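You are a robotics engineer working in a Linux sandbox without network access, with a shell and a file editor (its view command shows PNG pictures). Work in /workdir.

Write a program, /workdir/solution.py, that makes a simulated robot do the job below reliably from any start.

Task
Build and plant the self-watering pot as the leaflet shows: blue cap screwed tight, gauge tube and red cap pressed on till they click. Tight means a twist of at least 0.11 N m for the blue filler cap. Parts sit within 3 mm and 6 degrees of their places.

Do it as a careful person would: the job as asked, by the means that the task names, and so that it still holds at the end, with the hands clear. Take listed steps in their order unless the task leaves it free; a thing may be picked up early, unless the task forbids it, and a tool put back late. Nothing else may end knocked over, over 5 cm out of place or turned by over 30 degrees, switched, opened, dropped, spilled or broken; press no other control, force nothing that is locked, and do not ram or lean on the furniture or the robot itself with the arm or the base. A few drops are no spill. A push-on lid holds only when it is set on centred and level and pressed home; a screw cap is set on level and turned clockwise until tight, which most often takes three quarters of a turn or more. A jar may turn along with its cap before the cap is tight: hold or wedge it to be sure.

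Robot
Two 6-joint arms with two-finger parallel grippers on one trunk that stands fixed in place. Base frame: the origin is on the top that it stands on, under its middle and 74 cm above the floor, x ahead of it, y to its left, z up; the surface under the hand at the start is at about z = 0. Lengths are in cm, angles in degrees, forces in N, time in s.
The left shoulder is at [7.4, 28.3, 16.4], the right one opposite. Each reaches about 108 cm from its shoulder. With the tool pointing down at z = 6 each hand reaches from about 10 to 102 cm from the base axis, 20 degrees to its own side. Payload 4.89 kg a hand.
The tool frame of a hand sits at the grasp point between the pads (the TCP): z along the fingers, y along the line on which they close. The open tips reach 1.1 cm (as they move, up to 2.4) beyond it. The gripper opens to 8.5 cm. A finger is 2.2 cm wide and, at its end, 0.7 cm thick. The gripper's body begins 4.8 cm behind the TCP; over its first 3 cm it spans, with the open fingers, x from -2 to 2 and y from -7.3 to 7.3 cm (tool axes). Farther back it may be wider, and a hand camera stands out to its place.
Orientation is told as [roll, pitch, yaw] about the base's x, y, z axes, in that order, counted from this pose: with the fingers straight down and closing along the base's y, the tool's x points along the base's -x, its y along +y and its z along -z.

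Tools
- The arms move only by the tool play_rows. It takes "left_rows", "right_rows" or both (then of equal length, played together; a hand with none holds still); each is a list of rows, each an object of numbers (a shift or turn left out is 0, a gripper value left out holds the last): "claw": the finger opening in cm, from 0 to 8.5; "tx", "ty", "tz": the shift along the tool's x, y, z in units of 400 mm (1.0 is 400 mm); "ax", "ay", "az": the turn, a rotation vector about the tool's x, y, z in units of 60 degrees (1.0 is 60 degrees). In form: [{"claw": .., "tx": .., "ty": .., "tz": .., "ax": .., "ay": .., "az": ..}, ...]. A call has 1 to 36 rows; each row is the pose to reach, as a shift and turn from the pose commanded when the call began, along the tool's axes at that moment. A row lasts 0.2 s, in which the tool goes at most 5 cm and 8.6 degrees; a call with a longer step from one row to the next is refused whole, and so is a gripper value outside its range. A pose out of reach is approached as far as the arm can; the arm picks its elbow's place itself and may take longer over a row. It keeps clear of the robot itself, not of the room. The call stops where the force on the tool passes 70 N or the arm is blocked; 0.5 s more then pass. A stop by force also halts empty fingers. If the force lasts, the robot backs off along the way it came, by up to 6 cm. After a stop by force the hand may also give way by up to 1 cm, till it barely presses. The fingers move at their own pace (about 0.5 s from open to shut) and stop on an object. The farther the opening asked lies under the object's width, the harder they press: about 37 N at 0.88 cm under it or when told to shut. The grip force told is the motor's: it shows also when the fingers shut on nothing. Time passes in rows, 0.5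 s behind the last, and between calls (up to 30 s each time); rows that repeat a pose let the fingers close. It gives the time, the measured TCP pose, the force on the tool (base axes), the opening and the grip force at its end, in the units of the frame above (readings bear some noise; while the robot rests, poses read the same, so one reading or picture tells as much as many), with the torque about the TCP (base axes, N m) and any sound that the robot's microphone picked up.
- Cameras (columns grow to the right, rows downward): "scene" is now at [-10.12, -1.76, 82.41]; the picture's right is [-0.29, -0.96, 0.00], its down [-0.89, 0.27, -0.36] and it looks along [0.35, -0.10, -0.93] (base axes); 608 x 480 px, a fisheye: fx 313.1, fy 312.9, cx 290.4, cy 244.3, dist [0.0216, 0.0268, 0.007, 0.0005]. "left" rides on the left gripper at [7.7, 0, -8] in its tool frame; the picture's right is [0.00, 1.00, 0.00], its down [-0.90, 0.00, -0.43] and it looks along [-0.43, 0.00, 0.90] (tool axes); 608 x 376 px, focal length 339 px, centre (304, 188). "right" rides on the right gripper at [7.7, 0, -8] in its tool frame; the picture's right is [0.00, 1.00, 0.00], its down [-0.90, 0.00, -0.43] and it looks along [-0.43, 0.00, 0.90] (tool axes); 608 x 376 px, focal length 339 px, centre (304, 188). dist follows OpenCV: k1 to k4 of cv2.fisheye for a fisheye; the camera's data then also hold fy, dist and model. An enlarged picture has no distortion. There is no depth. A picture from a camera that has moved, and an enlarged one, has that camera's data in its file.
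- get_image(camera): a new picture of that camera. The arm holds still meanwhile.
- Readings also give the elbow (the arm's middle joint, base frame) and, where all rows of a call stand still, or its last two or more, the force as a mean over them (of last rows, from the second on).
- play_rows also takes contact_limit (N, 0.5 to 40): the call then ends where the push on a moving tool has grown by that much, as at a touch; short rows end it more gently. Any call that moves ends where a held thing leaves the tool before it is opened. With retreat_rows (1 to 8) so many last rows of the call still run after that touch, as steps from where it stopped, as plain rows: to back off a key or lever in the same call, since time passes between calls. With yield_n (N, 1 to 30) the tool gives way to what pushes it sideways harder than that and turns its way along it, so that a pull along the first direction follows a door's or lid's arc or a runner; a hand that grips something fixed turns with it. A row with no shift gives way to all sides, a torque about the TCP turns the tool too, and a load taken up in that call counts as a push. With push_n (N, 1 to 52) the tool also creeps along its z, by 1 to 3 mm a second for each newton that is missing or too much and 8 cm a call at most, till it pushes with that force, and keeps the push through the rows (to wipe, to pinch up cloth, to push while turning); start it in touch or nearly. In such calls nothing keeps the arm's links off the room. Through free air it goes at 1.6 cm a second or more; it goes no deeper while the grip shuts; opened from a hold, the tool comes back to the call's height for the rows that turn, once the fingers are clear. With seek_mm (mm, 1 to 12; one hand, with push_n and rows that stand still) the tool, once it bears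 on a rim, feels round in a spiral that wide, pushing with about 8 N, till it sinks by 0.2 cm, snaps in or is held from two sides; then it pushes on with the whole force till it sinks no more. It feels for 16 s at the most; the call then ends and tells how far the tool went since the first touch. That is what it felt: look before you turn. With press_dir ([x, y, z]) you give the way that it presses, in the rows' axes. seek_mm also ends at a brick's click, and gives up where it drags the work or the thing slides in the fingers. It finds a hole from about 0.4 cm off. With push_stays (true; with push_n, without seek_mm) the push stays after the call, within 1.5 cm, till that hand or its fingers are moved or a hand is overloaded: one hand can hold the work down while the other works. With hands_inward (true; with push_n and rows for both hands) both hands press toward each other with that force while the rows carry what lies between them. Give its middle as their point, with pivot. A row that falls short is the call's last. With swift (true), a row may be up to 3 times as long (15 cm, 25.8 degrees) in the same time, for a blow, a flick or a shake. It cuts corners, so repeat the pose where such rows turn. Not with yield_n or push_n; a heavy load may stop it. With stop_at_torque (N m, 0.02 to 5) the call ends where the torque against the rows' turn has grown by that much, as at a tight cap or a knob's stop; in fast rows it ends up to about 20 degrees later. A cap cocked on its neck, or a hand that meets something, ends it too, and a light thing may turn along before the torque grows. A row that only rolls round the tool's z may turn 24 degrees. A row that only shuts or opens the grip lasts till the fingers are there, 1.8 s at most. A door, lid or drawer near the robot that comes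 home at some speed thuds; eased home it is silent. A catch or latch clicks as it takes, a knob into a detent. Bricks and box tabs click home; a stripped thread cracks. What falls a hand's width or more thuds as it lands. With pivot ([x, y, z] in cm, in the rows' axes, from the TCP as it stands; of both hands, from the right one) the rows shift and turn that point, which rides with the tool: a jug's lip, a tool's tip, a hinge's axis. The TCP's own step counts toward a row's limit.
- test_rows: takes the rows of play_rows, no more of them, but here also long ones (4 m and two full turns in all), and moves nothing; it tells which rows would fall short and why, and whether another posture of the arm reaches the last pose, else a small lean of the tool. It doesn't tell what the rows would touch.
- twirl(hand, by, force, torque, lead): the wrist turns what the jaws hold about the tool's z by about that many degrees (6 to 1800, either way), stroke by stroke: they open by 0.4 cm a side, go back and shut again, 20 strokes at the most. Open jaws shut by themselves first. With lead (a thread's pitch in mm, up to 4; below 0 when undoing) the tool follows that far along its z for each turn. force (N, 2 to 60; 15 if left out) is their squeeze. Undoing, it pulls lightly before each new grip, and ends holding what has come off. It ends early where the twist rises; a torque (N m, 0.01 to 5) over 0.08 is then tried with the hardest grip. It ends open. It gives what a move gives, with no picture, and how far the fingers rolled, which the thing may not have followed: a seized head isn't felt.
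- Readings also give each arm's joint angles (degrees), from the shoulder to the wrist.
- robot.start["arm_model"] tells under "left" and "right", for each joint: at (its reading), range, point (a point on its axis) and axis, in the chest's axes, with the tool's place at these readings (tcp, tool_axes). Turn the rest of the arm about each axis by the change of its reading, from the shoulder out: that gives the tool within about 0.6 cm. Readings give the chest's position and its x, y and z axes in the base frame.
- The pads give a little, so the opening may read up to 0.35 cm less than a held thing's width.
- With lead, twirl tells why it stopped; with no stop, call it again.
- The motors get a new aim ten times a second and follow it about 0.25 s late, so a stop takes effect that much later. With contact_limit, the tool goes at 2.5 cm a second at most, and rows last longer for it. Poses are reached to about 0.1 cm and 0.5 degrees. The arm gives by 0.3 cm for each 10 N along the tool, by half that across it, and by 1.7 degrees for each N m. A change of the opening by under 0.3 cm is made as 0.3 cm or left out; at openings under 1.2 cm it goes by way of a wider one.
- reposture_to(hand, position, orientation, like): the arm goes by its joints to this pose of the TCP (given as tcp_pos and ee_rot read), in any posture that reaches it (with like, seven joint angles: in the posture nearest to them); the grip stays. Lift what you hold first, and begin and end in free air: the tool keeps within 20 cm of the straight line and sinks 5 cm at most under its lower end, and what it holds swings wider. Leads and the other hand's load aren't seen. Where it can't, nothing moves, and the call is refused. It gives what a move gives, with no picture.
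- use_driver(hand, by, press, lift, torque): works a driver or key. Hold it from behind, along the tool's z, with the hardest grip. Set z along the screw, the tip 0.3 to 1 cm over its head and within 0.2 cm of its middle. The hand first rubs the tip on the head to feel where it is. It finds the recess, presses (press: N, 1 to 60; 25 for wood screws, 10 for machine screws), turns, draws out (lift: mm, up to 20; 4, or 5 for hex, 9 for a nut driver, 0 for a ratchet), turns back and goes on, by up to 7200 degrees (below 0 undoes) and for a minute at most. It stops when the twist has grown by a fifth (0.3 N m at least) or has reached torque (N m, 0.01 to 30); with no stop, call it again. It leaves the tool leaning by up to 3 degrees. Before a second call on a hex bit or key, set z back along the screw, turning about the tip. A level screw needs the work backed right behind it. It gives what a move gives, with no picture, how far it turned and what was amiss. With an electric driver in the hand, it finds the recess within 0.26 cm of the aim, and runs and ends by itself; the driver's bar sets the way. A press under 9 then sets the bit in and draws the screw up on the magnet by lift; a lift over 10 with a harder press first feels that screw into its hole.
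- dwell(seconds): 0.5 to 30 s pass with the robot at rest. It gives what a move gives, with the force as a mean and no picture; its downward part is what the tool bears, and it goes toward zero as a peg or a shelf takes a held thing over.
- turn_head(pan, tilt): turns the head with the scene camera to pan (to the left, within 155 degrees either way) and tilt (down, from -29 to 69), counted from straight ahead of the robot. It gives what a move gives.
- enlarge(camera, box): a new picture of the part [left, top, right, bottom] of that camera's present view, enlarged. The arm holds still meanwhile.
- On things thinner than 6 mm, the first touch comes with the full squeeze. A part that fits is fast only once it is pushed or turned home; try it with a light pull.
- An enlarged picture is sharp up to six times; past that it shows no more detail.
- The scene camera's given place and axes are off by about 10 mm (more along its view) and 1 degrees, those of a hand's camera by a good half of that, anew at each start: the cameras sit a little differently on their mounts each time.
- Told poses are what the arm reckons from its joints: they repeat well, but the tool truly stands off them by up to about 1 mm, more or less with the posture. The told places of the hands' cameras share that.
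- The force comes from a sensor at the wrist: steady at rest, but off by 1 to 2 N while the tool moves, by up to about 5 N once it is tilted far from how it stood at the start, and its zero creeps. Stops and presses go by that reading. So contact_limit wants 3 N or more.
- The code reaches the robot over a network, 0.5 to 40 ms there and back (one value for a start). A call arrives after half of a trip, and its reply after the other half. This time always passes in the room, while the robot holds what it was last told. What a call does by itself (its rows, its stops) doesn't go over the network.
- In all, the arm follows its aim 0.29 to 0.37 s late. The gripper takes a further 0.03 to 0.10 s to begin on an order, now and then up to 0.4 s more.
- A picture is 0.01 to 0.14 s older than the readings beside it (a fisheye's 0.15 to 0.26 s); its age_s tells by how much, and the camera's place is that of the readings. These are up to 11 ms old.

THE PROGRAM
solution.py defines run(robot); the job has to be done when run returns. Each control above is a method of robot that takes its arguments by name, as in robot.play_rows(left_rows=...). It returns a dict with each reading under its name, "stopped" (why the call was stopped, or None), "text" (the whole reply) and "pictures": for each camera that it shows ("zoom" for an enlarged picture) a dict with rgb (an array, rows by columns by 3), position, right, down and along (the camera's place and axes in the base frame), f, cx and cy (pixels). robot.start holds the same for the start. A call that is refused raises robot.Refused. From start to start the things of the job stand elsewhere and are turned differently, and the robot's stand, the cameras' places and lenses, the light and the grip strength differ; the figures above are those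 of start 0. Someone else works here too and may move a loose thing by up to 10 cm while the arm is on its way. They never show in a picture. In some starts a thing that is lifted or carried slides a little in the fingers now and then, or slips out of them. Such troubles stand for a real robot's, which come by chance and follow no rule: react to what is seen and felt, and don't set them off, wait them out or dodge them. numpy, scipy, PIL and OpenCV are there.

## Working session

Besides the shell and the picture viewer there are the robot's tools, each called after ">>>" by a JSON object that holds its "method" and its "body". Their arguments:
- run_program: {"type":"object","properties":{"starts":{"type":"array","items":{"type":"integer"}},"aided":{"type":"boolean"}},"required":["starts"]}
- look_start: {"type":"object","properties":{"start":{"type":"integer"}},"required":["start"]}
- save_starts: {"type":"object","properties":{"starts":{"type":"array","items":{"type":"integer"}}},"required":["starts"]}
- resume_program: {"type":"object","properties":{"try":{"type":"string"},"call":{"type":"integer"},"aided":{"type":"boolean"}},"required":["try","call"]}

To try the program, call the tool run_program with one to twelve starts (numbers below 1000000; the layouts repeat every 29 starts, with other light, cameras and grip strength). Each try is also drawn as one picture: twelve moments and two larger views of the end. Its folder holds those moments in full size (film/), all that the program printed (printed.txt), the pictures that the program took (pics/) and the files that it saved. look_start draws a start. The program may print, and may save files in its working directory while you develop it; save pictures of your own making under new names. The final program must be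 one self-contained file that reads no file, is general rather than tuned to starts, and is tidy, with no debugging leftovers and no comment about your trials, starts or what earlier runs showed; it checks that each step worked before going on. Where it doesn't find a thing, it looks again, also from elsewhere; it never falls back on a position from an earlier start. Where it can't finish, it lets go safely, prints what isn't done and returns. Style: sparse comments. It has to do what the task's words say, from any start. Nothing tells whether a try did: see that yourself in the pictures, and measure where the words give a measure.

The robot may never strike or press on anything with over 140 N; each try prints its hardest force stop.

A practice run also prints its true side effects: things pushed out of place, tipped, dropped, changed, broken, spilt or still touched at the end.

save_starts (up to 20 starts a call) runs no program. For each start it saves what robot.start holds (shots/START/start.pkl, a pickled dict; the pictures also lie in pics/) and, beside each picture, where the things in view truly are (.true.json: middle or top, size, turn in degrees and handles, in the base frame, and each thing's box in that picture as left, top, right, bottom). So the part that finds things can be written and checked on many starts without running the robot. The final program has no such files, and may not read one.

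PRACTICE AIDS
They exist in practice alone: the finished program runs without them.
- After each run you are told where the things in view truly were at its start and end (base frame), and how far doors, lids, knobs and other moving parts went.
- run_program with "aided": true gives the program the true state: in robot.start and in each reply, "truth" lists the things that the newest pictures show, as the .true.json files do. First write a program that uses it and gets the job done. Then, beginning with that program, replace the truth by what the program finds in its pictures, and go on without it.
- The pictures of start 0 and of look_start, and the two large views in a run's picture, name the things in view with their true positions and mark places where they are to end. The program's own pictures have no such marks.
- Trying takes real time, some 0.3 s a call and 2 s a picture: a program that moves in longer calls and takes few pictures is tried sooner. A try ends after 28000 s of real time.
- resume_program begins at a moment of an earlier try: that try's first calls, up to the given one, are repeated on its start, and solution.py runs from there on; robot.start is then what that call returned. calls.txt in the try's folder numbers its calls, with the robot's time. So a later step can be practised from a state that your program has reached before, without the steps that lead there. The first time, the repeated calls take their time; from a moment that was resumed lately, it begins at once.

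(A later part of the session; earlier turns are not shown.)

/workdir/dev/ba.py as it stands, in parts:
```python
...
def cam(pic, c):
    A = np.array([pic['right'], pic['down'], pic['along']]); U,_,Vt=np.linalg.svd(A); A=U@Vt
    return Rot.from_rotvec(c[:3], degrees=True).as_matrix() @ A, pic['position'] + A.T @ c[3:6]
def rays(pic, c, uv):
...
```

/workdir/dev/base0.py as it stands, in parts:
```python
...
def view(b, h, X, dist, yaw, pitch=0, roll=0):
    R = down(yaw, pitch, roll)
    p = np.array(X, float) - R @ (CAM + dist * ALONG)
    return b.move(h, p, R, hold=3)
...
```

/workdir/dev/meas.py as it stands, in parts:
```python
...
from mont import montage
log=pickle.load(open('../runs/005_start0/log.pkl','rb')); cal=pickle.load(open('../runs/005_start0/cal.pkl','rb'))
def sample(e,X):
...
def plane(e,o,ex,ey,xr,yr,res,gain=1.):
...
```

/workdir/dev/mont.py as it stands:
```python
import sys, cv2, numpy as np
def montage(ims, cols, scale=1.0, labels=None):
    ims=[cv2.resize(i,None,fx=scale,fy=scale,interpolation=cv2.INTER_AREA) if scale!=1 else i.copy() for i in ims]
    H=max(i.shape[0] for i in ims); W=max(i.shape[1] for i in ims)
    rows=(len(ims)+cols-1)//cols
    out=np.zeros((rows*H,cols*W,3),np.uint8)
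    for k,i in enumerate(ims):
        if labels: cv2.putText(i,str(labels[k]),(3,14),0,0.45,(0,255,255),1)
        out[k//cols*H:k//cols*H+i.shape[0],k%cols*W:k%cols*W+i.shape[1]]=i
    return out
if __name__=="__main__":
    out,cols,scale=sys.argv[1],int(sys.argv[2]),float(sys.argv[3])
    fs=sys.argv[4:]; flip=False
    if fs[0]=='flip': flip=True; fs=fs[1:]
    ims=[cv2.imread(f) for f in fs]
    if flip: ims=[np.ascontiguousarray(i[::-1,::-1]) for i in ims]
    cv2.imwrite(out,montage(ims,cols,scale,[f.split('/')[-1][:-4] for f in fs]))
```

View /tmp/m.png

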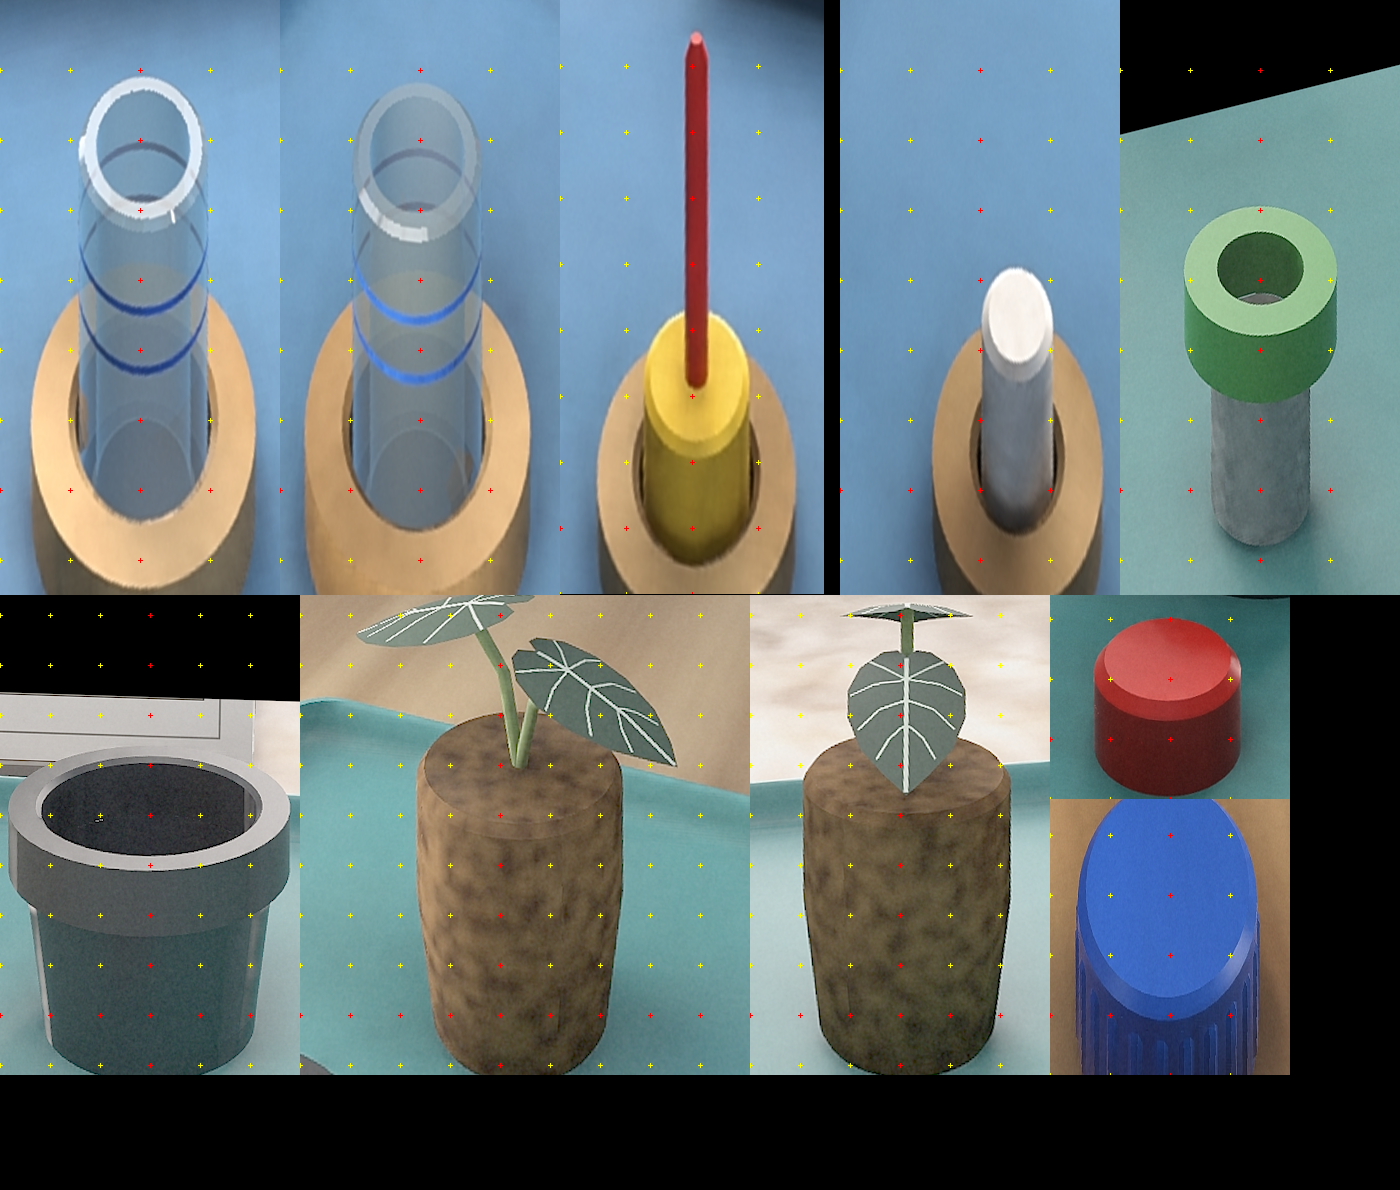

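View /tmp/m2.png

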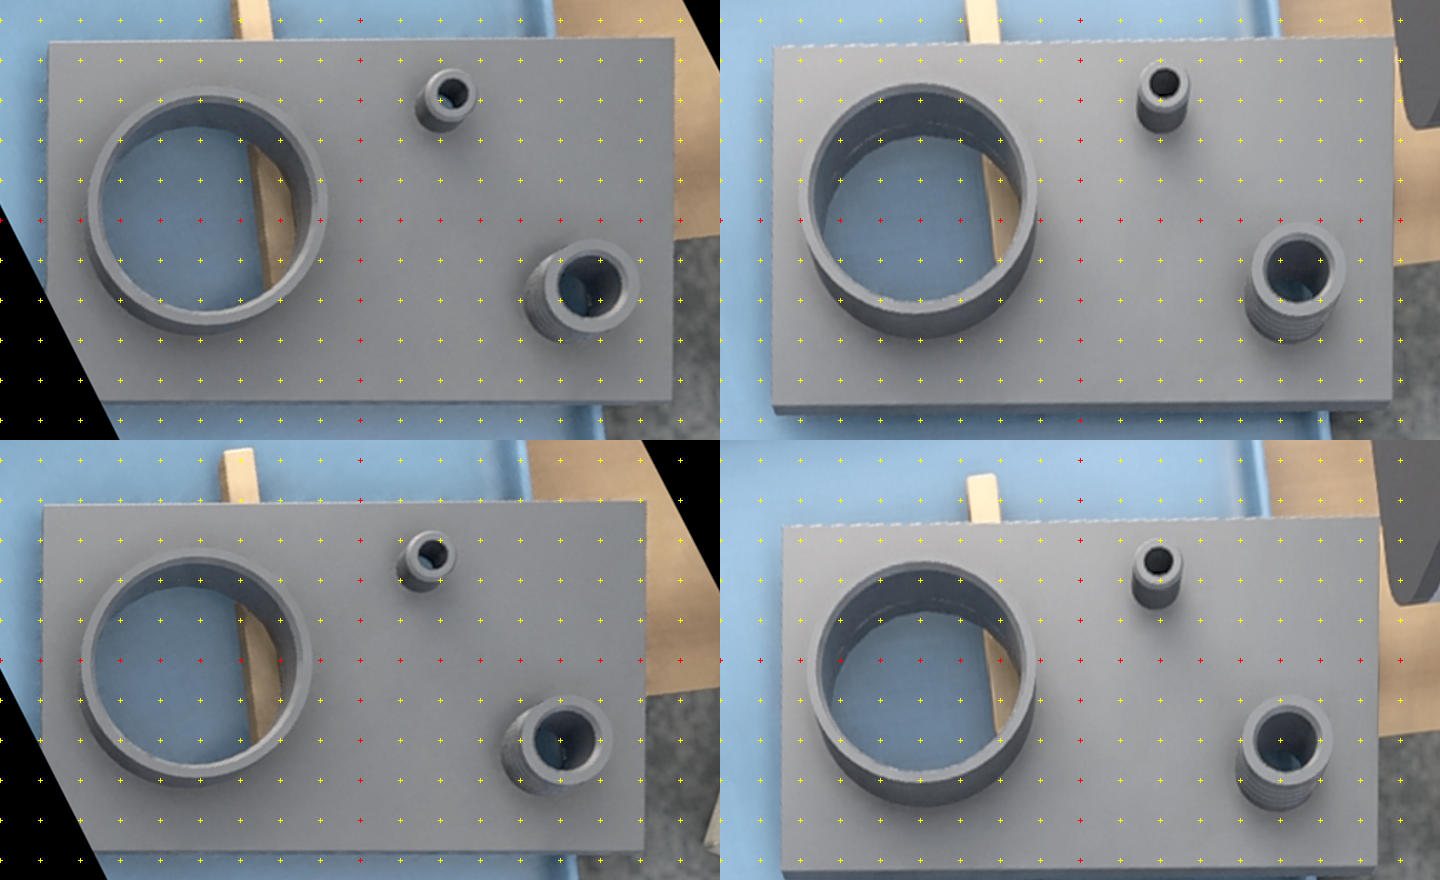

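```bash
mkdir -p /workdir/src; cd /workdir/src; cat > a_head.py <<'EOF'
"""Builds and plants the self-watering pot. Lengths are in cm, angles in degrees, poses are 4x4 matrices."""
import cv2
import numpy as np
from scipy.ndimage import gaussian_filter1d
from scipy.spatial.transform import Rotation

UP = np.array([0.0, 0.0, 1.0])
FINGERS_DOWN = np.diag([-1.0, 1.0, -1.0])


class Trouble(Exception):
    """A step did not work out."""


# ---------------------------------------------------------------- poses

def pose(p=(0, 0, 0), R=None):
    T = np.eye(4)
    T[:3, 3] = p
    if R is not None:
        T[:3, :3] = R
    return T


def turn(vector):
    return Rotation.from_rotvec(vector, degrees=True).as_matrix()


def turn_vector(R):
    return Rotation.from_matrix(R).as_rotvec(degrees=True)


def flat(x, y, z, yaw=0.0):
    return pose((x, y, z), turn(yaw * UP))


def apply(T, X):
    return np.asarray(X, float) @ T[:3, :3].T + T[:3, 3]


def inv(T):
    return pose(-T[:3, :3].T @ T[:3, 3], T[:3, :3].T)


def shifted(T, by):
    return pose(T[:3, 3] + by, T[:3, :3])


def nudged(T, d):
    return pose(T[:3, 3] + d[:3], turn(d[3:]) @ T[:3, :3])


def unit(v):
    v = np.asarray(v, float)
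    return v / np.maximum(np.linalg.norm(v, axis=-1, keepdims=True), 1e-9)


def angle(a, b):
    return float(np.degrees(np.arccos(np.clip(unit(a) @ unit(b), -1, 1))))


def swing(a, b):
    """The shortest turn that takes direction a to direction b."""
    return turn(unit(np.cross(a, b)) * angle(a, b))


def heading(v):
    return float(np.degrees(np.arctan2(v[1], v[0])))


def wrap(a):
    return (a + 180) % 360 - 180


def gap(A, B):
    return float(np.linalg.norm(A[:3, 3] - B[:3, 3]))
EOF
cat > b_shape.py <<'EOF'


# ---------------------------------------------------------------- shapes

class Shape:
    """Turned bodies (x, y, outline of (r, z) from the foot outward and up) and boxes, with their visible edges."""
    CELL = 0.02

    def __init__(self, lathes=(), boxes=(), lines=(), rings=(), spacing=0.15, clear=False):
        self.lathes = [(np.array([x, y]), np.array(outline, float)) for x, y, outline in lathes]
        self.boxes = [(np.array(lo, float), np.array(hi, float)) for lo, hi in boxes]
        self.spacing, self.clear = spacing, clear
        circles = [(*c, r, z) for c, outline in self.lathes for r, z in outline if r > 0.05] + list(rings)
        parts = [self.circle(*c) for c in circles] + [self.line(a, b) for a, b in lines]
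        self.points, self.tangents = (np.vstack([p[i] for p in parts] or [np.zeros((0, 3))]) for i in (0, 1))
        self.sections = [self.section(outline) for _, outline in self.lathes]

    def circle(self, x, y, r, z):
        a = np.linspace(0, 2 * np.pi, int(np.clip(6.3 * r / self.spacing, 8, 90)), endpoint=False)
        return np.c_[x + r * np.cos(a), y + r * np.sin(a), 0 * a + z], np.c_[-np.sin(a), np.cos(a), 0 * a]

    def line(self, a, b):
        a, b = np.array(a, float), np.array(b, float)
        n = max(1, int(np.linalg.norm(b - a) / self.spacing))
        return a + np.outer((np.arange(n) + 0.5) / n, b - a), np.tile(unit(b - a), (n, 1))

    def section(self, outline):
        cells = np.round((outline + (0, 0.2 - outline[:, 1].min())) / self.CELL).astype(np.int32)
        grid = np.zeros(cells.max(0)[::-1] + 10, np.uint8)
        cv2.fillPoly(grid, [cells], 1)
        return cv2.erode(grid, np.ones((3, 3), np.uint8)) > 0

    def edges(self, eye):
        """Points and directions of the creases and of the outline seen from eye."""
        parts = [(self.points, self.tangents)]
        for centre, outline in self.lathes:
            away = eye[:2] - centre
            for (r0, z0), (r1, z1) in zip(outline, outline[1:]):
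                if z1 - z0 < 0.25 or r0 < 0.05:
                    continue
                c = (r0 + (r1 - r0) / (z1 - z0) * (eye[2] - z0)) / max(np.hypot(*away), 1e-6)
                for a in np.arctan2(away[1], away[0]) + np.arccos(c) * np.array([1, -1]) if abs(c) < 1 else ():
                    out = np.array([np.cos(a), np.sin(a)])
                    parts.append(self.line((*(centre + r0 * out), z0), (*(centre + r1 * out), z1)))
        return np.vstack([p[0] for p in parts]), np.vstack([p[1] for p in parts])

    def contains(self, X):
        inside = np.zeros(X.shape[:-1], bool)
        for (centre, outline), grid in zip(self.lathes, self.sections):
            r = np.hypot(X[..., 0] - centre[0], X[..., 1] - centre[1]) / self.CELL + 0.5
            z = (X[..., 2] + 0.2 - outline[:, 1].min()) / self.CELL + 0.5
            near = (r < grid.shape[1]) & (z >= 0) & (z < grid.shape[0])
            inside[near] |= grid[z[near].astype(int), r[near].astype(int)]
        for lo, hi in self.boxes:
            within = True
            for i in range(3):
                within = within & (X[..., i] > lo[i] + 0.03) & (X[..., i] < hi[i] - 0.03)
            inside |= within
        return inside

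    def hides(self, X, eye):
        steps = np.r_[np.arange(0.06, 1.5, 0.07), np.arange(1.5, 6, 0.14), np.arange(6, 18, 0.3)]
        return self.contains((X[:, None] + unit(eye - X)[:, None] * steps[:, None]).astype(np.float32)).any(1)


def rectangle(x, y, z, at=(0, 0)):
    corners = [(at[0] + i * x, at[1] + j * y, z) for i, j in ((1, 1), (-1, 1), (-1, -1), (1, -1))]
    return list(zip(corners, corners[1:] + corners[:1]))


def tip_depth(width):
    """How far the finger tips reach beyond the TCP at this opening."""
    return float(np.sqrt(5.75 ** 2 - (width / 2 - 0.55) ** 2) - 3.3)


def fingers(width):
    y, tip = width / 2, tip_depth(width)
    blocks = [(1.2, y - 0.05, y + 0.95, tip - 5, tip + 0.1), (1.2, y, y + 1.7, tip - 5, tip - 1.7),
              (1.9, y - 0.3, y + 3.2, tip - 8, tip - 3.6)]
    return Shape(boxes=[((-x, min(s * a, s * b), z0), (x, max(s * a, s * b), z1))
                        for x, a, b, z0, z1 in blocks for s in (1, -1)])
EOF
cat > d_view.py <<'EOF'


# ---------------------------------------------------------------- pictures

class View:
    """One picture of a hand's camera with the pose that the tool had."""

    def __init__(self, picture, eye, blockers=()):
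        self.rgb, self.eye, self.blockers = picture["rgb"], eye, list(blockers)
        self.f, self.centre = picture["f"], np.array([picture["cx"], picture["cy"]]) - 0.5
        self.told = told_pose(picture)
        self.size = np.array(self.rgb.shape[1::-1])
        self.slopes = {}

    @property
    def pose(self):
        return self.told @ self.eye.error

    @property
    def tool(self):
        return self.told @ inv(self.eye.mount)

    def project(self, X):
        c = apply(inv(self.pose), X)
        return self.centre + self.f * c[..., :2] / np.maximum(c[..., 2:], 1e-3)

    def ray(self, uv):
        d = (np.asarray(uv, float) - self.centre) / self.f
        return unit(np.concatenate([d, np.ones_like(d[..., :1])], -1)) @ self.pose[:3, :3].T

    def on_plane(self, uv, z):
        d, start = self.ray(uv), self.pose[:3, 3]
        return start + d * (z - start[2]) / np.minimum(d[..., 2:], -1e-3)

    def shows(self, X, others=(), margin=4):
        uv = self.project(X)
        seen = ((uv > margin) & (uv < self.size - 1 - margin)).all(-1)
        for shape, T in [*others, *((shape, self.tool @ held) for shape, held in self.blockers)]:
            if not shape.clear:
                seen[seen] = ~shape.hides(apply(inv(T), X[seen]), apply(inv(T), self.pose[:3, 3]))
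        return seen

    def colours(self, X):
        return sample(self.rgb, self.project(X)[None])[0].astype(float)

    def slope(self, blur):
        """Image gradients, scaled so that a sharp step reads as its relative contrast."""
        blur = round(1.4 ** round(np.log(blur) / np.log(1.4)), 2)
        if blur not in self.slopes:
            smooth = cv2.GaussianBlur(np.log(self.rgb.astype(np.float32) + 30), (0, 0), blur)
            gain = 2.5 * np.hypot(blur, 0.9) / 8
            self.slopes[blur] = [cv2.Sobel(smooth, -1, i, 1 - i, scale=gain) for i in (1, 0)]
        return self.slopes[blur]


def told_pose(picture):
    axes = np.array([picture["right"], picture["down"], picture["along"]], float).T
    return pose(picture["position"], Rotation.from_matrix(axes).as_matrix())


def sample(image, uv):
    uv = uv.astype(np.float32)
    return cv2.remap(image, uv[..., 0], uv[..., 1], cv2.INTER_LINEAR, borderMode=cv2.BORDER_REPLICATE)


class Probe:
    """The picture's edges that lie across a shape's edges, within reach of where the shape is thought to be."""
    HALF = 24

    def __init__(self, view, shape, T, reach, others=()):
        camera = view.pose[:3, 3]
        local, along = shape.edges(apply(inv(T), camera))
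        X, along = apply(T, local), along @ T[:3, :3].T
        seen = view.shows(X, [(shape, T), *others]) & (np.abs((unit(X - camera) * along).sum(1)) < 0.97)
        self.view, self.local, self.points = view, local[seen], X[seen]
        X, along = X[seen], along[seen]
        self.across = unit(np.cross(X - camera, along))
        self.pixel = float(np.linalg.norm(apply(T, shape.points.mean(0)) - camera) / view.f)
        self.step = max(reach / self.HALF, 0.4 * self.pixel)
        self.strength = self.offset = np.zeros((len(X), 2 * self.HALF + 1))
        if len(X):
            self.scan(view, X, along)

    def scan(self, view, X, along):
        offsets = np.arange(-self.HALF, self.HALF + 1) * self.step
        uv = view.project(X[:, None] + self.across[:, None] * offsets[:, None])
        t = unit(view.project(X + 0.01 * along) - view.project(X))[:, None].astype(np.float32)
        gx, gy = (sample(g, uv) for g in view.slope(max(1.0, 0.8 * self.step / self.pixel)))
        normal = np.linalg.norm(gx * t[..., 1:] - gy * t[..., :1], axis=-1)
        tangent = np.linalg.norm(gx * t[..., :1] + gy * t[..., 1:], axis=-1)
        before, after = np.roll(normal, 1, 1), np.roll(normal, -1, 1)
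        peak = (normal > before) & (normal >= after) & ((uv > 2) & (uv < view.size - 3)).all(-1)
        peak[:, [0, -1]] = False
        clean = np.maximum(normal - 1.5 * tangent, 0)
        self.strength = peak * clean ** 2 / (clean ** 2 + 0.07 ** 2)
        self.offset = offsets + self.step * 0.5 * (before - after) / np.minimum(before - 2 * normal + after, -1e-9)

    def lever(self, origin):
        """How a shift and a turn about origin move each edge across itself."""
        return np.c_[self.across, np.radians(np.cross(self.points - origin, self.across))]

    def nearest(self, expected, width):
        """The best edge near each expected offset, and the trust in it."""
        trust = self.strength * np.exp(-0.5 * ((self.offset - expected[:, None]) / width) ** 2)
        best = trust.argmax(1)[:, None]
        return np.take_along_axis(self.offset, best, 1)[:, 0], np.take_along_axis(trust, best, 1)[:, 0]

    def merit(self, expected, width):
        cells = max(width / self.step, 0.7)
        field = np.minimum(gaussian_filter1d(self.strength, cells, 1, mode="constant") * cells * 2.5, 1)
        field = np.pad(field - 0.5 * field.mean(1, keepdims=True), ((0, 0), (1, 1)))
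        index = np.clip(np.rint(expected / self.step).astype(int) + self.HALF + 1, 0, field.shape[1] - 1)
        return np.take_along_axis(field, index, 1).sum(0)


def settle(probes, levers, leeway, pull, widths):
    """Least squares on the nearest edges; leeway is each unknown's spread about pull."""
    d = np.zeros(len(leeway))
    for width in widths:
        H, g = np.eye(len(d)), pull / np.maximum(leeway, 1e-9)
        for probe, J in zip(probes, levers):
            spread = max(width, 0.9 * probe.pixel)
            offset, trust = probe.nearest(J @ d, spread)
            weighted = (J * leeway).T * trust / (3 * spread) ** 2
            H, g = H + weighted @ (J * leeway), g + weighted @ offset
        d = np.linalg.solve(H, g) * leeway
    return d


def hunt(probes, levers, leeway, reach):
    """Random search for the shift and turn that lay the most edges on edges."""
    random = np.random.default_rng(0)
    best, spread = np.zeros((1, len(leeway))), 1.0
    for width, count in ((reach / 10, 2500), (reach / 16, 1000), (reach / 24, 1000)):
        tries = best[random.integers(len(best), size=count)] + spread * random.normal(size=(count, len(leeway)))
        tries = np.vstack([best, tries]) * (leeway > 0)
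        merit = sum(p.merit(J @ (tries * leeway).T, width) for p, J in zip(probes, levers))
        merit = merit / max(1, sum(len(J) for J in levers)) - 0.003 * (tries ** 2).sum(1)
        best, spread = tries[np.argsort(-merit)[:25]], spread * 0.3
    return best[0] * leeway


def fit(shape, T, views, leeway, reach=0.5, others=(), pivot=(0, 0, 0)):
    """The pose near T that suits the views, and the share of edges found there.

    leeway is the expected error of T in its own axes: three shifts and three turns about pivot.
    """
    leeway, total = np.array(leeway, float), np.zeros(6)
    T = T @ pose(pivot)
    axes = np.kron(np.eye(2), T[:3, :3])
    for i, span in enumerate([reach] * (reach > 0.15) + [min(reach, 0.25), 0.1]):
        probes = [Probe(view, shape, T @ inv(pose(pivot)), span, others) for view in views]
        levers = [p.lever(T[:3, 3]) @ axes for p in probes]
        if i == 0 and reach > 0.15:
            d = hunt(probes, levers, leeway, span)
        else:
            d = settle(probes, levers, leeway, -total, span * np.array([0.3, 0.25, 0.2, 0.15, 0.15, 0.15]))
        T, total = nudged(T, axes @ d), total + d
    found = [p.nearest(J @ d, max(0.025, 1.2 * p.pixel))[1] for p, J in zip(probes, levers)]
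    count = sum(map(len, found))
    return T @ inv(pose(pivot)), float(sum(map(np.sum, found)) / max(count, 40))
EOF
cd ../dev; cat > geo.py <<'EOF'
import pickle, sys
exec(open('/workdir/src/a_head.py').read()+open('/workdir/src/b_shape.py').read()+open('/workdir/src/d_view.py').read())
from mont import montage
class E: pass
def load(run):
    log=pickle.load(open(run+'/log.pkl','rb')); cal=pickle.load(open(run+'/cal.pkl','rb')); eyes={}
    for h in cal:
        e=E(); e.error=pose(cal[h][3:],turn(cal[h][:3]).T)
        Ms=[inv(pose(*l['pose']))@told_pose(l['pic']) for l in log if l['hand']==h]
        e.mount=pose(np.mean([m[:3,3] for m in Ms],0),Rotation.from_matrix([m[:3,:3] for m in Ms]).mean().as_matrix()); eyes[h]=e
    return log,[View(l['pic'],eyes[l['hand']],[(fingers(l.get('width',8.5)),np.eye(4))]) for l in log],eyes
def draw(view,items,others=(),gain=1.,scale=1):
    im=np.ascontiguousarray((255*(view.rgb[...,::-1]/255.)**(1/gain)).astype('u1'))
    if scale!=1: im=cv2.resize(im,None,fx=scale,fy=scale,interpolation=cv2.INTER_CUBIC)
    for shape,T in items:
        p=Probe(view,shape,T,.1,others)
        if not len(p.points): continue
        tr=p.nearest(np.zeros(len(p.points)),max(.025,1.2*p.pixel))[1]
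        for (u,v),t in zip((view.project(p.points)+.5)*scale-.5,tr):
            cv2.circle(im,(int(round(u*16)),int(round(v*16))),14,(0,255,0) if t>.3 else (255,0,255),-1,cv2.LINE_AA,4)
    return im
def fitgeo(make,par,T,views,leeway,others=(),sig=.1,reach=.5):
    names=list(par); x=np.array([par[k] for k in names],float)
    mk=lambda x:make(**dict(zip(names,x)))
    T,q=fit(mk(x),T,views,leeway,reach,others); x0=x.copy()
    for it,wd in enumerate((.06,.04,.03,.02,.02)):
        s=mk(x); probes=[Probe(v,s,T,.15,others) for v in views]; levers=[]; axes=np.kron(np.eye(2),T[:3,:3])
        alts=[mk(x+1e-5*np.eye(len(x))[k]) for k in range(len(x))]
        from scipy.spatial import cKDTree
        for p in probes:
            eye=apply(inv(T),p.view.pose[:3,3]); cols=[]
            base=s.edges(eye)[0]; idx=cKDTree(base).query(p.local)[1]
            for a in alts:
                e=a.edges(eye)[0]
                dX=(e[idx]-p.local)/1e-5 if len(e)==len(base) else 0*p.local
                cols.append((dX@T[:3,:3].T*p.across).sum(1))
            levers.append(np.c_[p.lever(T[:3,3])@axes,np.array(cols).T])
        d=settle(probes,levers,np.r_[leeway,[sig]*len(x)],np.r_[np.zeros(6),x0-x],[wd]*6)
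        T=nudged(T,axes@d[:6]); x=x+d[6:]
    T,q=fit(mk(x),T,views,leeway,.1,others)
    print({k:round(float(v),3) for k,v in zip(names,x)},T[:3,3].round(3),'yaw',round(heading(T[:3,0]),2),'tilt',round(angle(T[:3,2],UP),2),'q',round(q,2))
    return mk(x),T
EOF
cat > g1.py <<'EOF'
from geo import *
log,V,eyes=load('../runs/005_start0')
for h in eyes: print(eyes[h].mount.round(4)); print(np.std([ (inv(pose(*l['pose']))@told_pose(l['pic']))[:3,3] for l in log if l['hand']==h],0))
def tank(X,Y,H,X1,Y1,X2,Y2,H2,F,wx,wy,wr,wc,wi,wz,wzc,fx,fy,fr,fc,fi,fz,fzc,px,py,pz):
    lines=rectangle(X,Y,H)+rectangle(X1,Y1,H)+rectangle(X2,Y2,H2)+rectangle(X,Y,0)+rectangle(X2,Y2,F)+[((i*X,j*Y,0),(i*X,j*Y,H)) for i in(1,-1) for j in (1,-1)]
    for i in (1,-1):
        for j in (1,-1): lines+=[((i*px,j*py,pz),(i*X2,j*py,pz)),((i*px,j*py,pz),(i*px,j*Y2,pz)),((i*px,j*py,pz),(i*px,j*py,F))]
    boxes=[((-X,-Y,0),(X,Y,F)),((-X,-Y,0),(X,-Y2,H2)),((-X,Y2,0),(X,Y,H2)),((-X,-Y,0),(-X2,Y,H2)),((X2,-Y,0),(X,Y,H2)),((-X,-Y,0),(X,-Y1,H)),((-X,Y1,0),(X,Y,H)),((-X,-Y,0),(-X1,Y,H)),((X1,-Y,0),(X,Y,H))]
    return Shape([(wx,wy,[(wr,F),(wr,wz),(wc,wz),(wi,wzc),(wi,F)]),(fx,fy,[(fr,F),(fr,fz),(fc,fz),(fi,fzc),(fi,F)])],boxes,lines,spacing=.2013)
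s,T=fitgeo(tank,dict(X=8.5,Y=5.25,H=5.6,X1=8.15,Y1=4.9,X2=7.9,Y2=4.65,H2=5.3,F=.4,wx=-4,wy=0,wr=.98,wc=.72,wi=.58,wz=1.38,wzc=1.2,fx=2,fy=2.85,fr=1.36,fc=1.08,fi=.95,fz=1.38,fzc=1.2,px=6.8,py=3.85,pz=4.5),flat(39.6,7.2,0,155),[V[i] for i in (31,33,35,37)],[.2,.2,.1,0,0,1],sig=.3)
a=[draw(V[i],[(s,T)]) for i in (31,33,35,37)]
def deck(X,Y,t,rx,ry,ro,rc,ri,rz,rzc,gx,gy,go,gc,gi,gz,gzc,nx,ny,no,nc,ni,nz,nzc):
    return Shape([(rx,ry,[(ro,0),(ro,rz),(rc,rz),(ri,rzc),(ri,-t)]),(gx,gy,[(go,0),(go,gzc),(gc,gz),(gi,gz),(gi,-t)]),(nx,ny,[(no,0),(no,nz),(nc,nz),(ni,nzc),(ni,-t)])],[((-X,-Y,-t),(X,Y,0))],rectangle(X,Y,0)+rectangle(X,Y,-t),spacing=.2013)
s,T=fitgeo(deck,dict(X=7.8,Y=4.55,t=.5,rx=-4,ry=0,ro=2.9,rc=2.63,ri=2.52,rz=1.,rzc=.85,gx=2,gy=2.85,go=.62,gc=.5,gi=.36,gz=1.0,gzc=.85,nx=5.2,ny=-2,no=1.14,nc=.88,ni=.78,nz=1.2,nzc=1.1),flat(39.5,25.2,1.7,-97),[V[i] for i in (1,6,11,16,21,26)],[.2,.2,.2,2,2,1],sig=.3)
a+=[draw(V[i],[(s,T)],gain=1.5) for i in (6,21)]
cv2.imwrite('/tmp/m.png',montage(a,2))
EOF
time python3 g1.py
```

```text
[[-1.2000e-03 -9.0280e-01 -4.3000e-01  7.6746e+00]
 [ 1.0000e+00 -1.0000e-03 -8.0000e-04  1.4700e-02]
 [ 3.0000e-04 -4.3000e-01  9.0280e-01 -7.8678e+00]
 [ 0.0000e+00  0.0000e+00  0.0000e+00  1.0000e+00]]
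[0.04740572 0.04589753 0.02140668]
[[-8.0000e-04 -9.0300e-01 -4.2970e-01  7.7058e+00]
 [ 1.0000e+00 -8.0000e-04 -2.0000e-04  1.2200e-02]
 [-2.0000e-04 -4.2970e-01  9.0300e-01 -7.9918e+00]
 [ 0.0000e+00  0.0000e+00  0.0000e+00  1.0000e+00]]
[0.02067644 0.00952749 0.01232232]
{'X': 8.516, 'Y': 5.266, 'H': 5.252, 'X1': 8.096, 'Y1': 4.846, 'X2': 7.896, 'Y2': 4.649, 'H2': 5.035, 'F': 0.462, 'wx': -3.993, 'wy': -0.005, 'wr': 0.951, 'wc': 0.683, 'wi': 0.547, 'wz': 1.385, 'wzc': 1.18, 'fx': 1.999, 'fy': 2.794, 'fr': 1.283, 'fc': 1.012, 'fi': 0.897, 'fz': 1.475, 'fzc': 1.208, 'px': 6.705, 'py': 3.764, 'pz': 4.215} [39.629  7.166  0.212] yaw 155.03 tilt 0.0 q 0.77
{'X': 7.779, 'Y': 4.543, 't': 0.495, 'rx': -4.011, 'ry': -0.028, 'ro': 2.899, 'rc': 2.66, 'ri': 2.542, 'rz': 1.115, 'rzc': 0.992, 'gx': 1.988, 'gy': 2.78, 'go': 0.634, 'gc': 0.365, 'gi': 0.364, 'gz': 0.826, 'gzc': 0.827, 'nx': 5.184, 'ny': -2.018, 'no': 1.121, 'nc': 0.766, 'ni': 0.753, 'nz': 1.195, 'nzc': 1.109} [39.567 25.169  1.589] yaw -97.29 tilt 1.42 q 0.78
real	0m6.430s
user	0m5.671s
sys	0m0.567s
```

View /tmp/m.png

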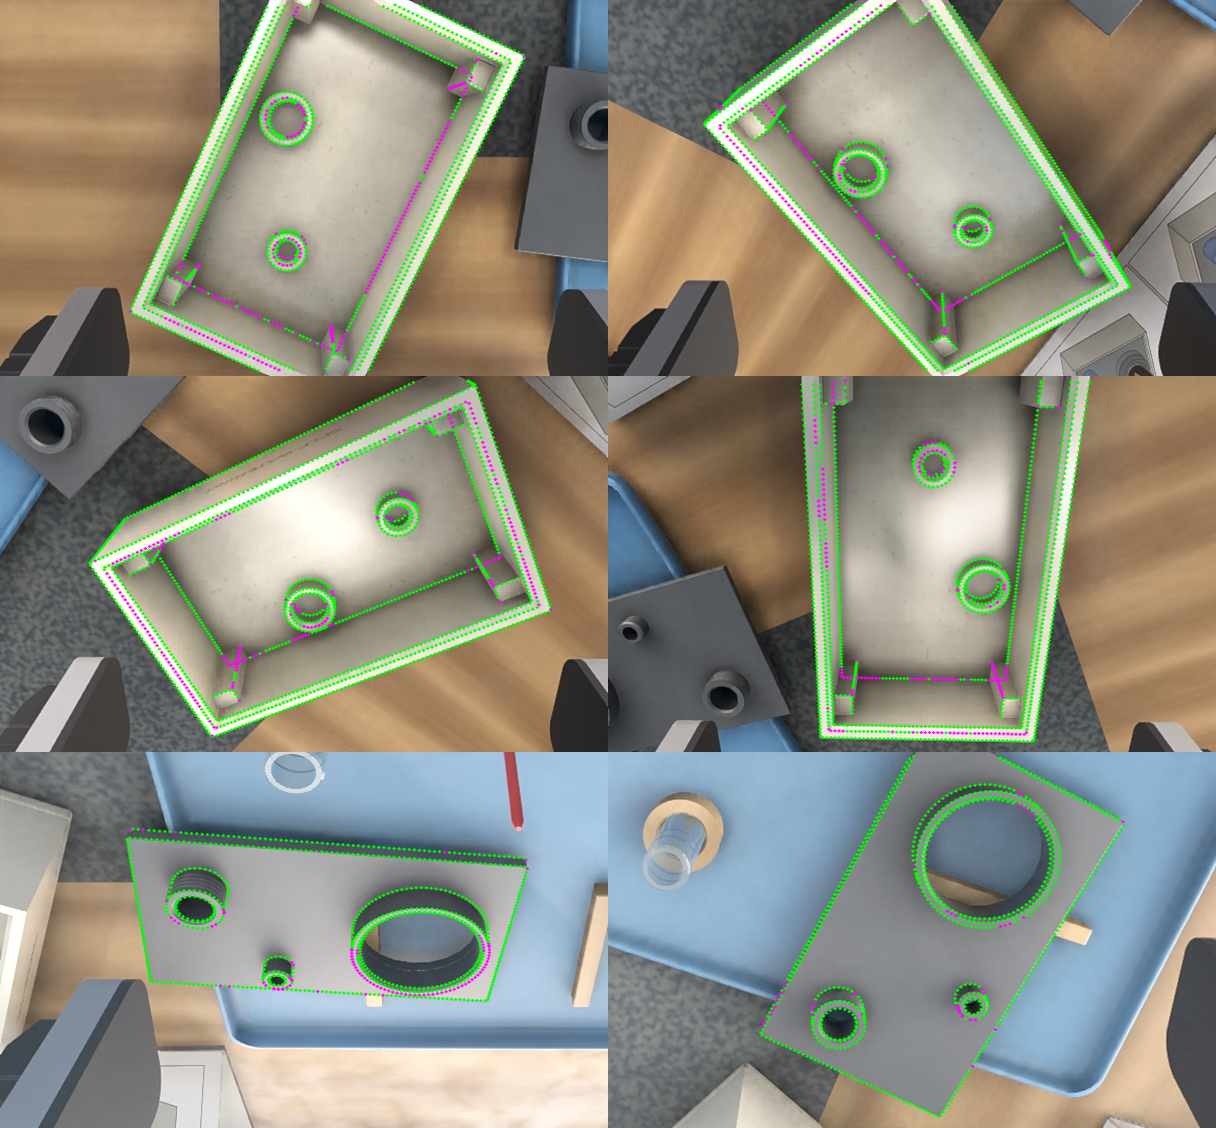

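```bash
cd /workdir/dev; cat > g2.py <<'EOF'
from geo import *
log,V,eyes=load('../runs/005_start0')
out=[]
def L(o,**k): return Shape([(0,0,o)],spacing=.10013,**k)
def holder(ro,ri,h,c): return L([(ro,0),(ro,h),(c,h),(ri,h-(c-ri)),(ri,0)])
def go(name,make,par,T,idx,lee=(.2,.2,.02,0,0,0),others=(),gain=1.,show=None,sig=.2):
    print(name,end=' '); s,T=fitgeo(make,par,T,[V[i] for i in idx],list(lee),others,sig=sig)
    im=draw(V[show or idx[1]],[(s,T)],others,gain); out.append(im[:,130:480]); return s,T
zl=.29; zr=.37
wick0=L([(0,0),(.5,0),(.5,3.4),(0,3.4)]); 
hw=go('holderw',holder,dict(ro=1.2,ri=.58,h=1.2,c=.68),flat(28,39,zl),(4,9,14,19,24,29),others=[(wick0,flat(28,39,zl))])
go('wick',lambda r,h,c,hc:L([(0,0),(r,0),(r,hc),(c,h),(0,h)]),dict(r=.5,h=3.5,c=.42,hc=3.4),flat(28,39,zl),(4,9,14,19,24,29),others=[hw])
fl0=L([(0,0),(.8,0),(.8,2.2),(0,2.2)])
hf=go('holderf',holder,dict(ro=1.5,ri=.88,h=1.2,c=.98),flat(28,32,zl),(3,8,18,23,28),others=[(fl0,flat(28,32,zl))])
go('float',lambda r,h,c,hc,rr,H,Hc,rt:L([(0,0),(r,0),(r,hc),(c,h),(rr,h),(rr,Hc),(rt,H),(0,H)]),dict(r=.8,h=2.2,c=.7,hc=2.1,rr=.17,H=7.5,Hc=7.2,rt=.08),flat(28,32,zl),(3,8,18,23,28),others=[hf])
ht=go('holdert',holder,dict(ro=1.6,ri=.98,h=1.2,c=1.08),flat(28,25.5,zl),(2,7,17,22,27))
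go('tube',lambda r,h,c,ri,hc,a,b,w:L([(r,0),(r,hc),(c,h),(ri,h),(ri,0)],rings=[(0,0,r,a-w),(0,0,r,a+w),(0,0,r,b-w),(0,0,r,b+w)],clear=True),dict(r=.9,h=5,c=.8,ri=.65,hc=4.9,a=2.9,b=3.75,w=.06),flat(28,25.5,zl),(2,7,17,22),others=[ht])
go('strainer',lambda r,h,R,H,ri,rb:L([(0,0),(rb,0),(r,.1),(r,h),(R,h),(R,H),(ri,H),(ri,h),(0,h)]),dict(r=.7,h=2.3,R=1.1,H=3.3,ri=.62,rb=.6),flat(25.6,-31.2,zr),(41,46,61,66))
go('red',lambda r,h,c,hc:L([(0,0),(r,0),(r,hc),(c,h),(0,h)]),dict(r=1.2,h=1.4,c=1.05,hc=1.25),flat(34.3,-21.1,zr),(42,47,62,67))
go('blue',lambda r,h,c,hc:L([(0,0),(r,0),(r,hc),(c,h),(0,h)]),dict(r=1.5,h=2.3,c=1.35,hc=2.15),flat(24.3,-9.6,-.03),(69,71,73))
go('pot',lambda r0,r1,h,R,H,c,ri,hc,rb,zb,hole:L([(hole,0),(r0,0),(r1,h),(R,h),(R,H),(c,H),(ri,hc),(rb,zb),(hole,zb)]),dict(r0=2.1,r1=2.42,h=3.2,R=2.8,H=4.3,c=2.28,ri=2.15,hc=4.2,rb=1.85,zb=.3,hole=.55),flat(40.5,-21.9,zr),(39,44,59,64),gain=2)
go('plant',lambda r0,R,h,H,c,hc:L([(0,0),(r0,0),(R,h),(R,hc),(c,H),(0,H)]),dict(r0=1.8,R=2.07,h=3,H=5.,c=1.92,hc=4.8),flat(39.15,-31.8,zr),(40,45,60,65),gain=2)
cv2.imwrite('/tmp/m.png',montage(out,4))
EOF
time python3 g2.py
```

```text
holderw {'ro': 1.24, 'ri': 0.54, 'h': 1.042, 'c': 0.543} [27.967 38.7    0.214] yaw 0.0 tilt 0.0 q 0.16
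wick {'r': 0.53, 'h': 3.501, 'c': 0.462, 'hc': 3.398} [27.915 39.026  0.29 ] yaw 0.0 tilt 0.0 q 0.12
holderf {'ro': 1.505, 'ri': 0.972, 'h': 0.994, 'c': 0.97} [28.064 31.98   0.278] yaw 0.0 tilt 0.0 q 0.81
float {'r': 0.802, 'h': 2.408, 'c': 0.72, 'hc': 2.246, 'rr': 0.165, 'H': 7.445, 'Hc': 7.152, 'rt': 0.08} [28.068 31.972  0.312] yaw 0.0 tilt 0.0 q 0.76
holdert {'ro': 1.605, 'ri': 0.979, 'h': 1.179, 'c': 1.075} [28.052 25.485  0.276] yaw 0.0 tilt 0.0 q 0.6
tube {'r': 0.923, 'h': 4.958, 'c': 0.843, 'ri': 0.673, 'hc': 4.857, 'a': 2.958, 'b': 3.771, 'w': 0.0} [28.051 25.469  0.302] yaw 0.0 tilt 0.0 q 0.56
strainer {'r': 0.705, 'h': 2.396, 'R': 1.083, 'H': 3.299, 'ri': 0.617, 'rb': 0.622} [ 25.496 -31.176   0.39 ] yaw 0.0 tilt 0.0 q 0.89
red {'r': 1.222, 'h': 1.402, 'c': 1.052, 'hc': 1.195} [ 34.268 -21.059   0.371] yaw 0.0 tilt 0.0 q 0.92
blue {'r': 1.485, 'h': 2.319, 'c': 1.359, 'hc': 2.15} [24.261 -9.563 -0.051] yaw 0.0 tilt 0.0 q 0.79
pot {'r0': 2.095, 'r1': 2.478, 'h': 3.107, 'R': 2.803, 'H': 4.315, 'c': 2.258, 'ri': 2.157, 'hc': 4.21, 'rb': 1.819, 'zb': 0.5, 'hole': 0.559} [ 40.459 -21.874   0.359] yaw 0.0 tilt 0.0 q 0.88
plant {'r0': 1.713, 'R': 2.054, 'h': 2.66, 'H': 5.007, 'c': 1.903, 'hc': 4.8} [ 39.109 -31.855   0.474] yaw 0.0 tilt 0.0 q 0.65
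real	0m6.435s
user	0m6.918s
sys	0m0.481s
```

View /tmp/m.png

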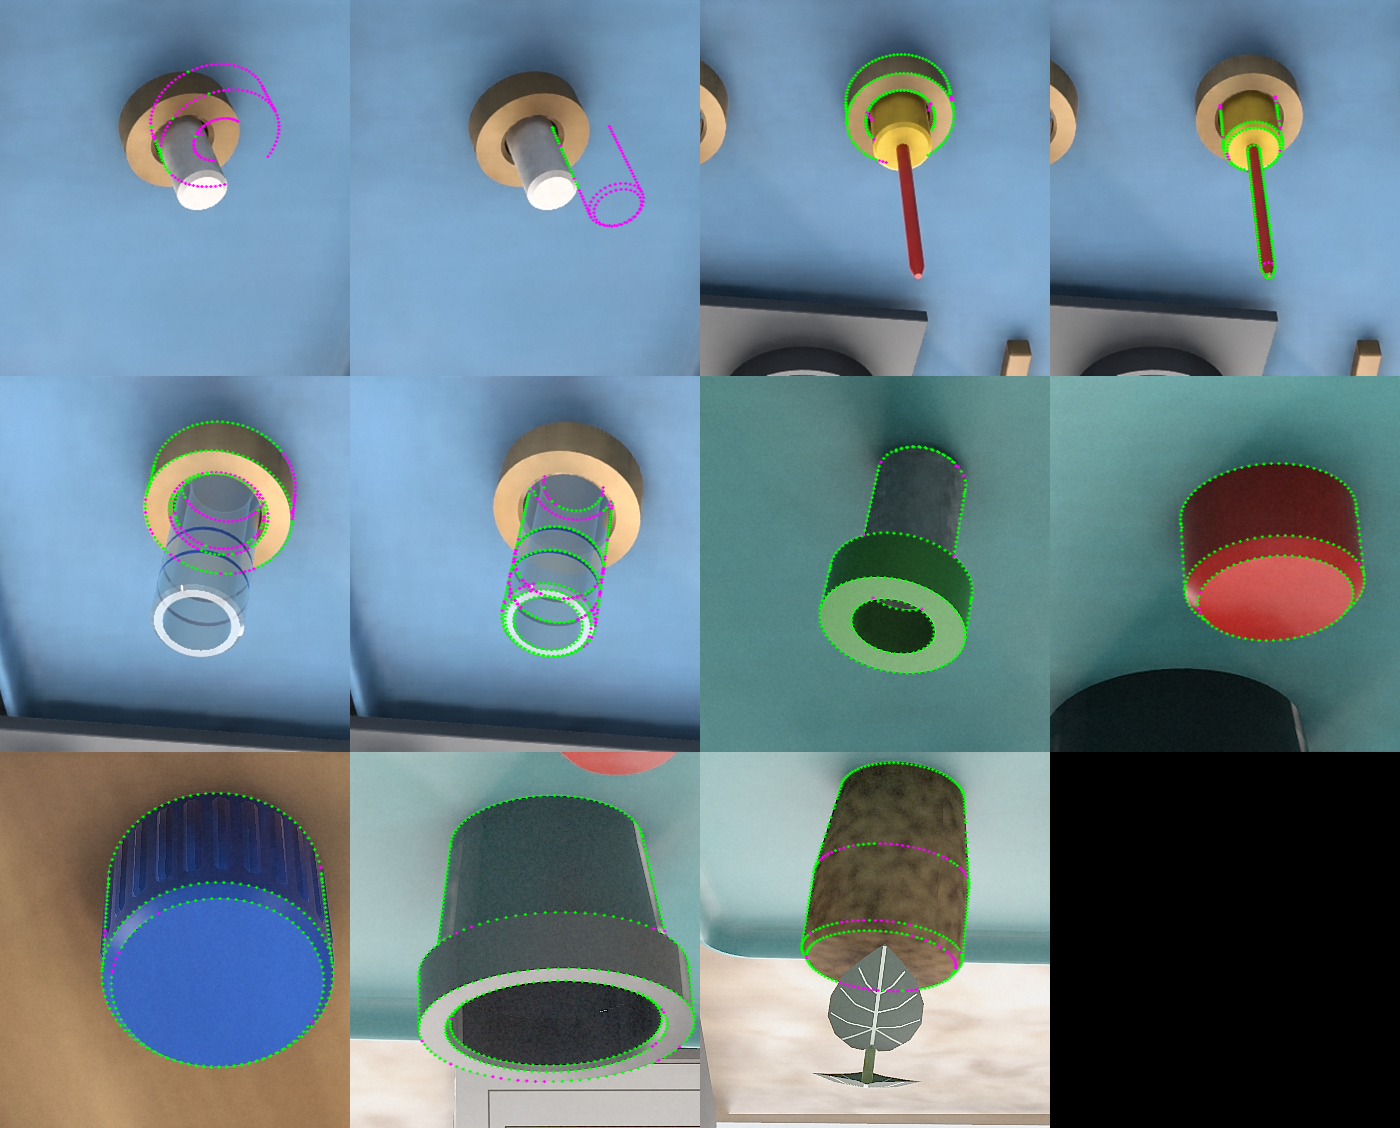

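```bash
cd /workdir/dev; cat > g3.py <<'EOF'
exec(open('g2.py').read().split("hw=go")[0])
hw=go('holderw',holder,dict(ro=1.2,ri=.6,h=1.0,c=.68),flat(28.05,38,zl),(4,9,14,19,24,29),others=[(wick0,flat(28.05,38,zl))])
go('wick',lambda r,h,c,hc:L([(0,0),(r,0),(r,hc),(c,h),(0,h)]),dict(r=.5,h=3.2,c=.42,hc=3.1),flat(28.05,38,zl),(4,9,14,19,24,29),lee=(.2,.2,.2,0,0,0),others=[hw])
import meas
a=np.radians(-92); ex=np.array([np.cos(a),np.sin(a),0]); ey=np.array([-np.sin(a),np.cos(a),0]); o=[39.11,-31.85,.37]
ims=[meas.plane(log[i],o,ey,UP,(-5,5),(3,9.5),50,1.6) for i in (65,60)]+[meas.plane(log[60],np.array(o)+[0,0,z],ey,-ex,(-5,5),(-3,3),50,1.6) for z in (6.5,7.8)]
cv2.imwrite('/tmp/m.png',montage(ims+out,3))
EOF
python3 g3.py
```

```text
holderw {'ro': 1.203, 'ri': 0.584, 'h': 0.883, 'c': 0.673} [28.076 37.978  0.273] yaw 0.0 tilt 0.0 q 0.8
wick {'r': 0.507, 'h': 3.21, 'c': 0.422, 'hc': 3.074} [28.082 37.975 -0.123] yaw 0.0 tilt 0.0 q 0.7
```

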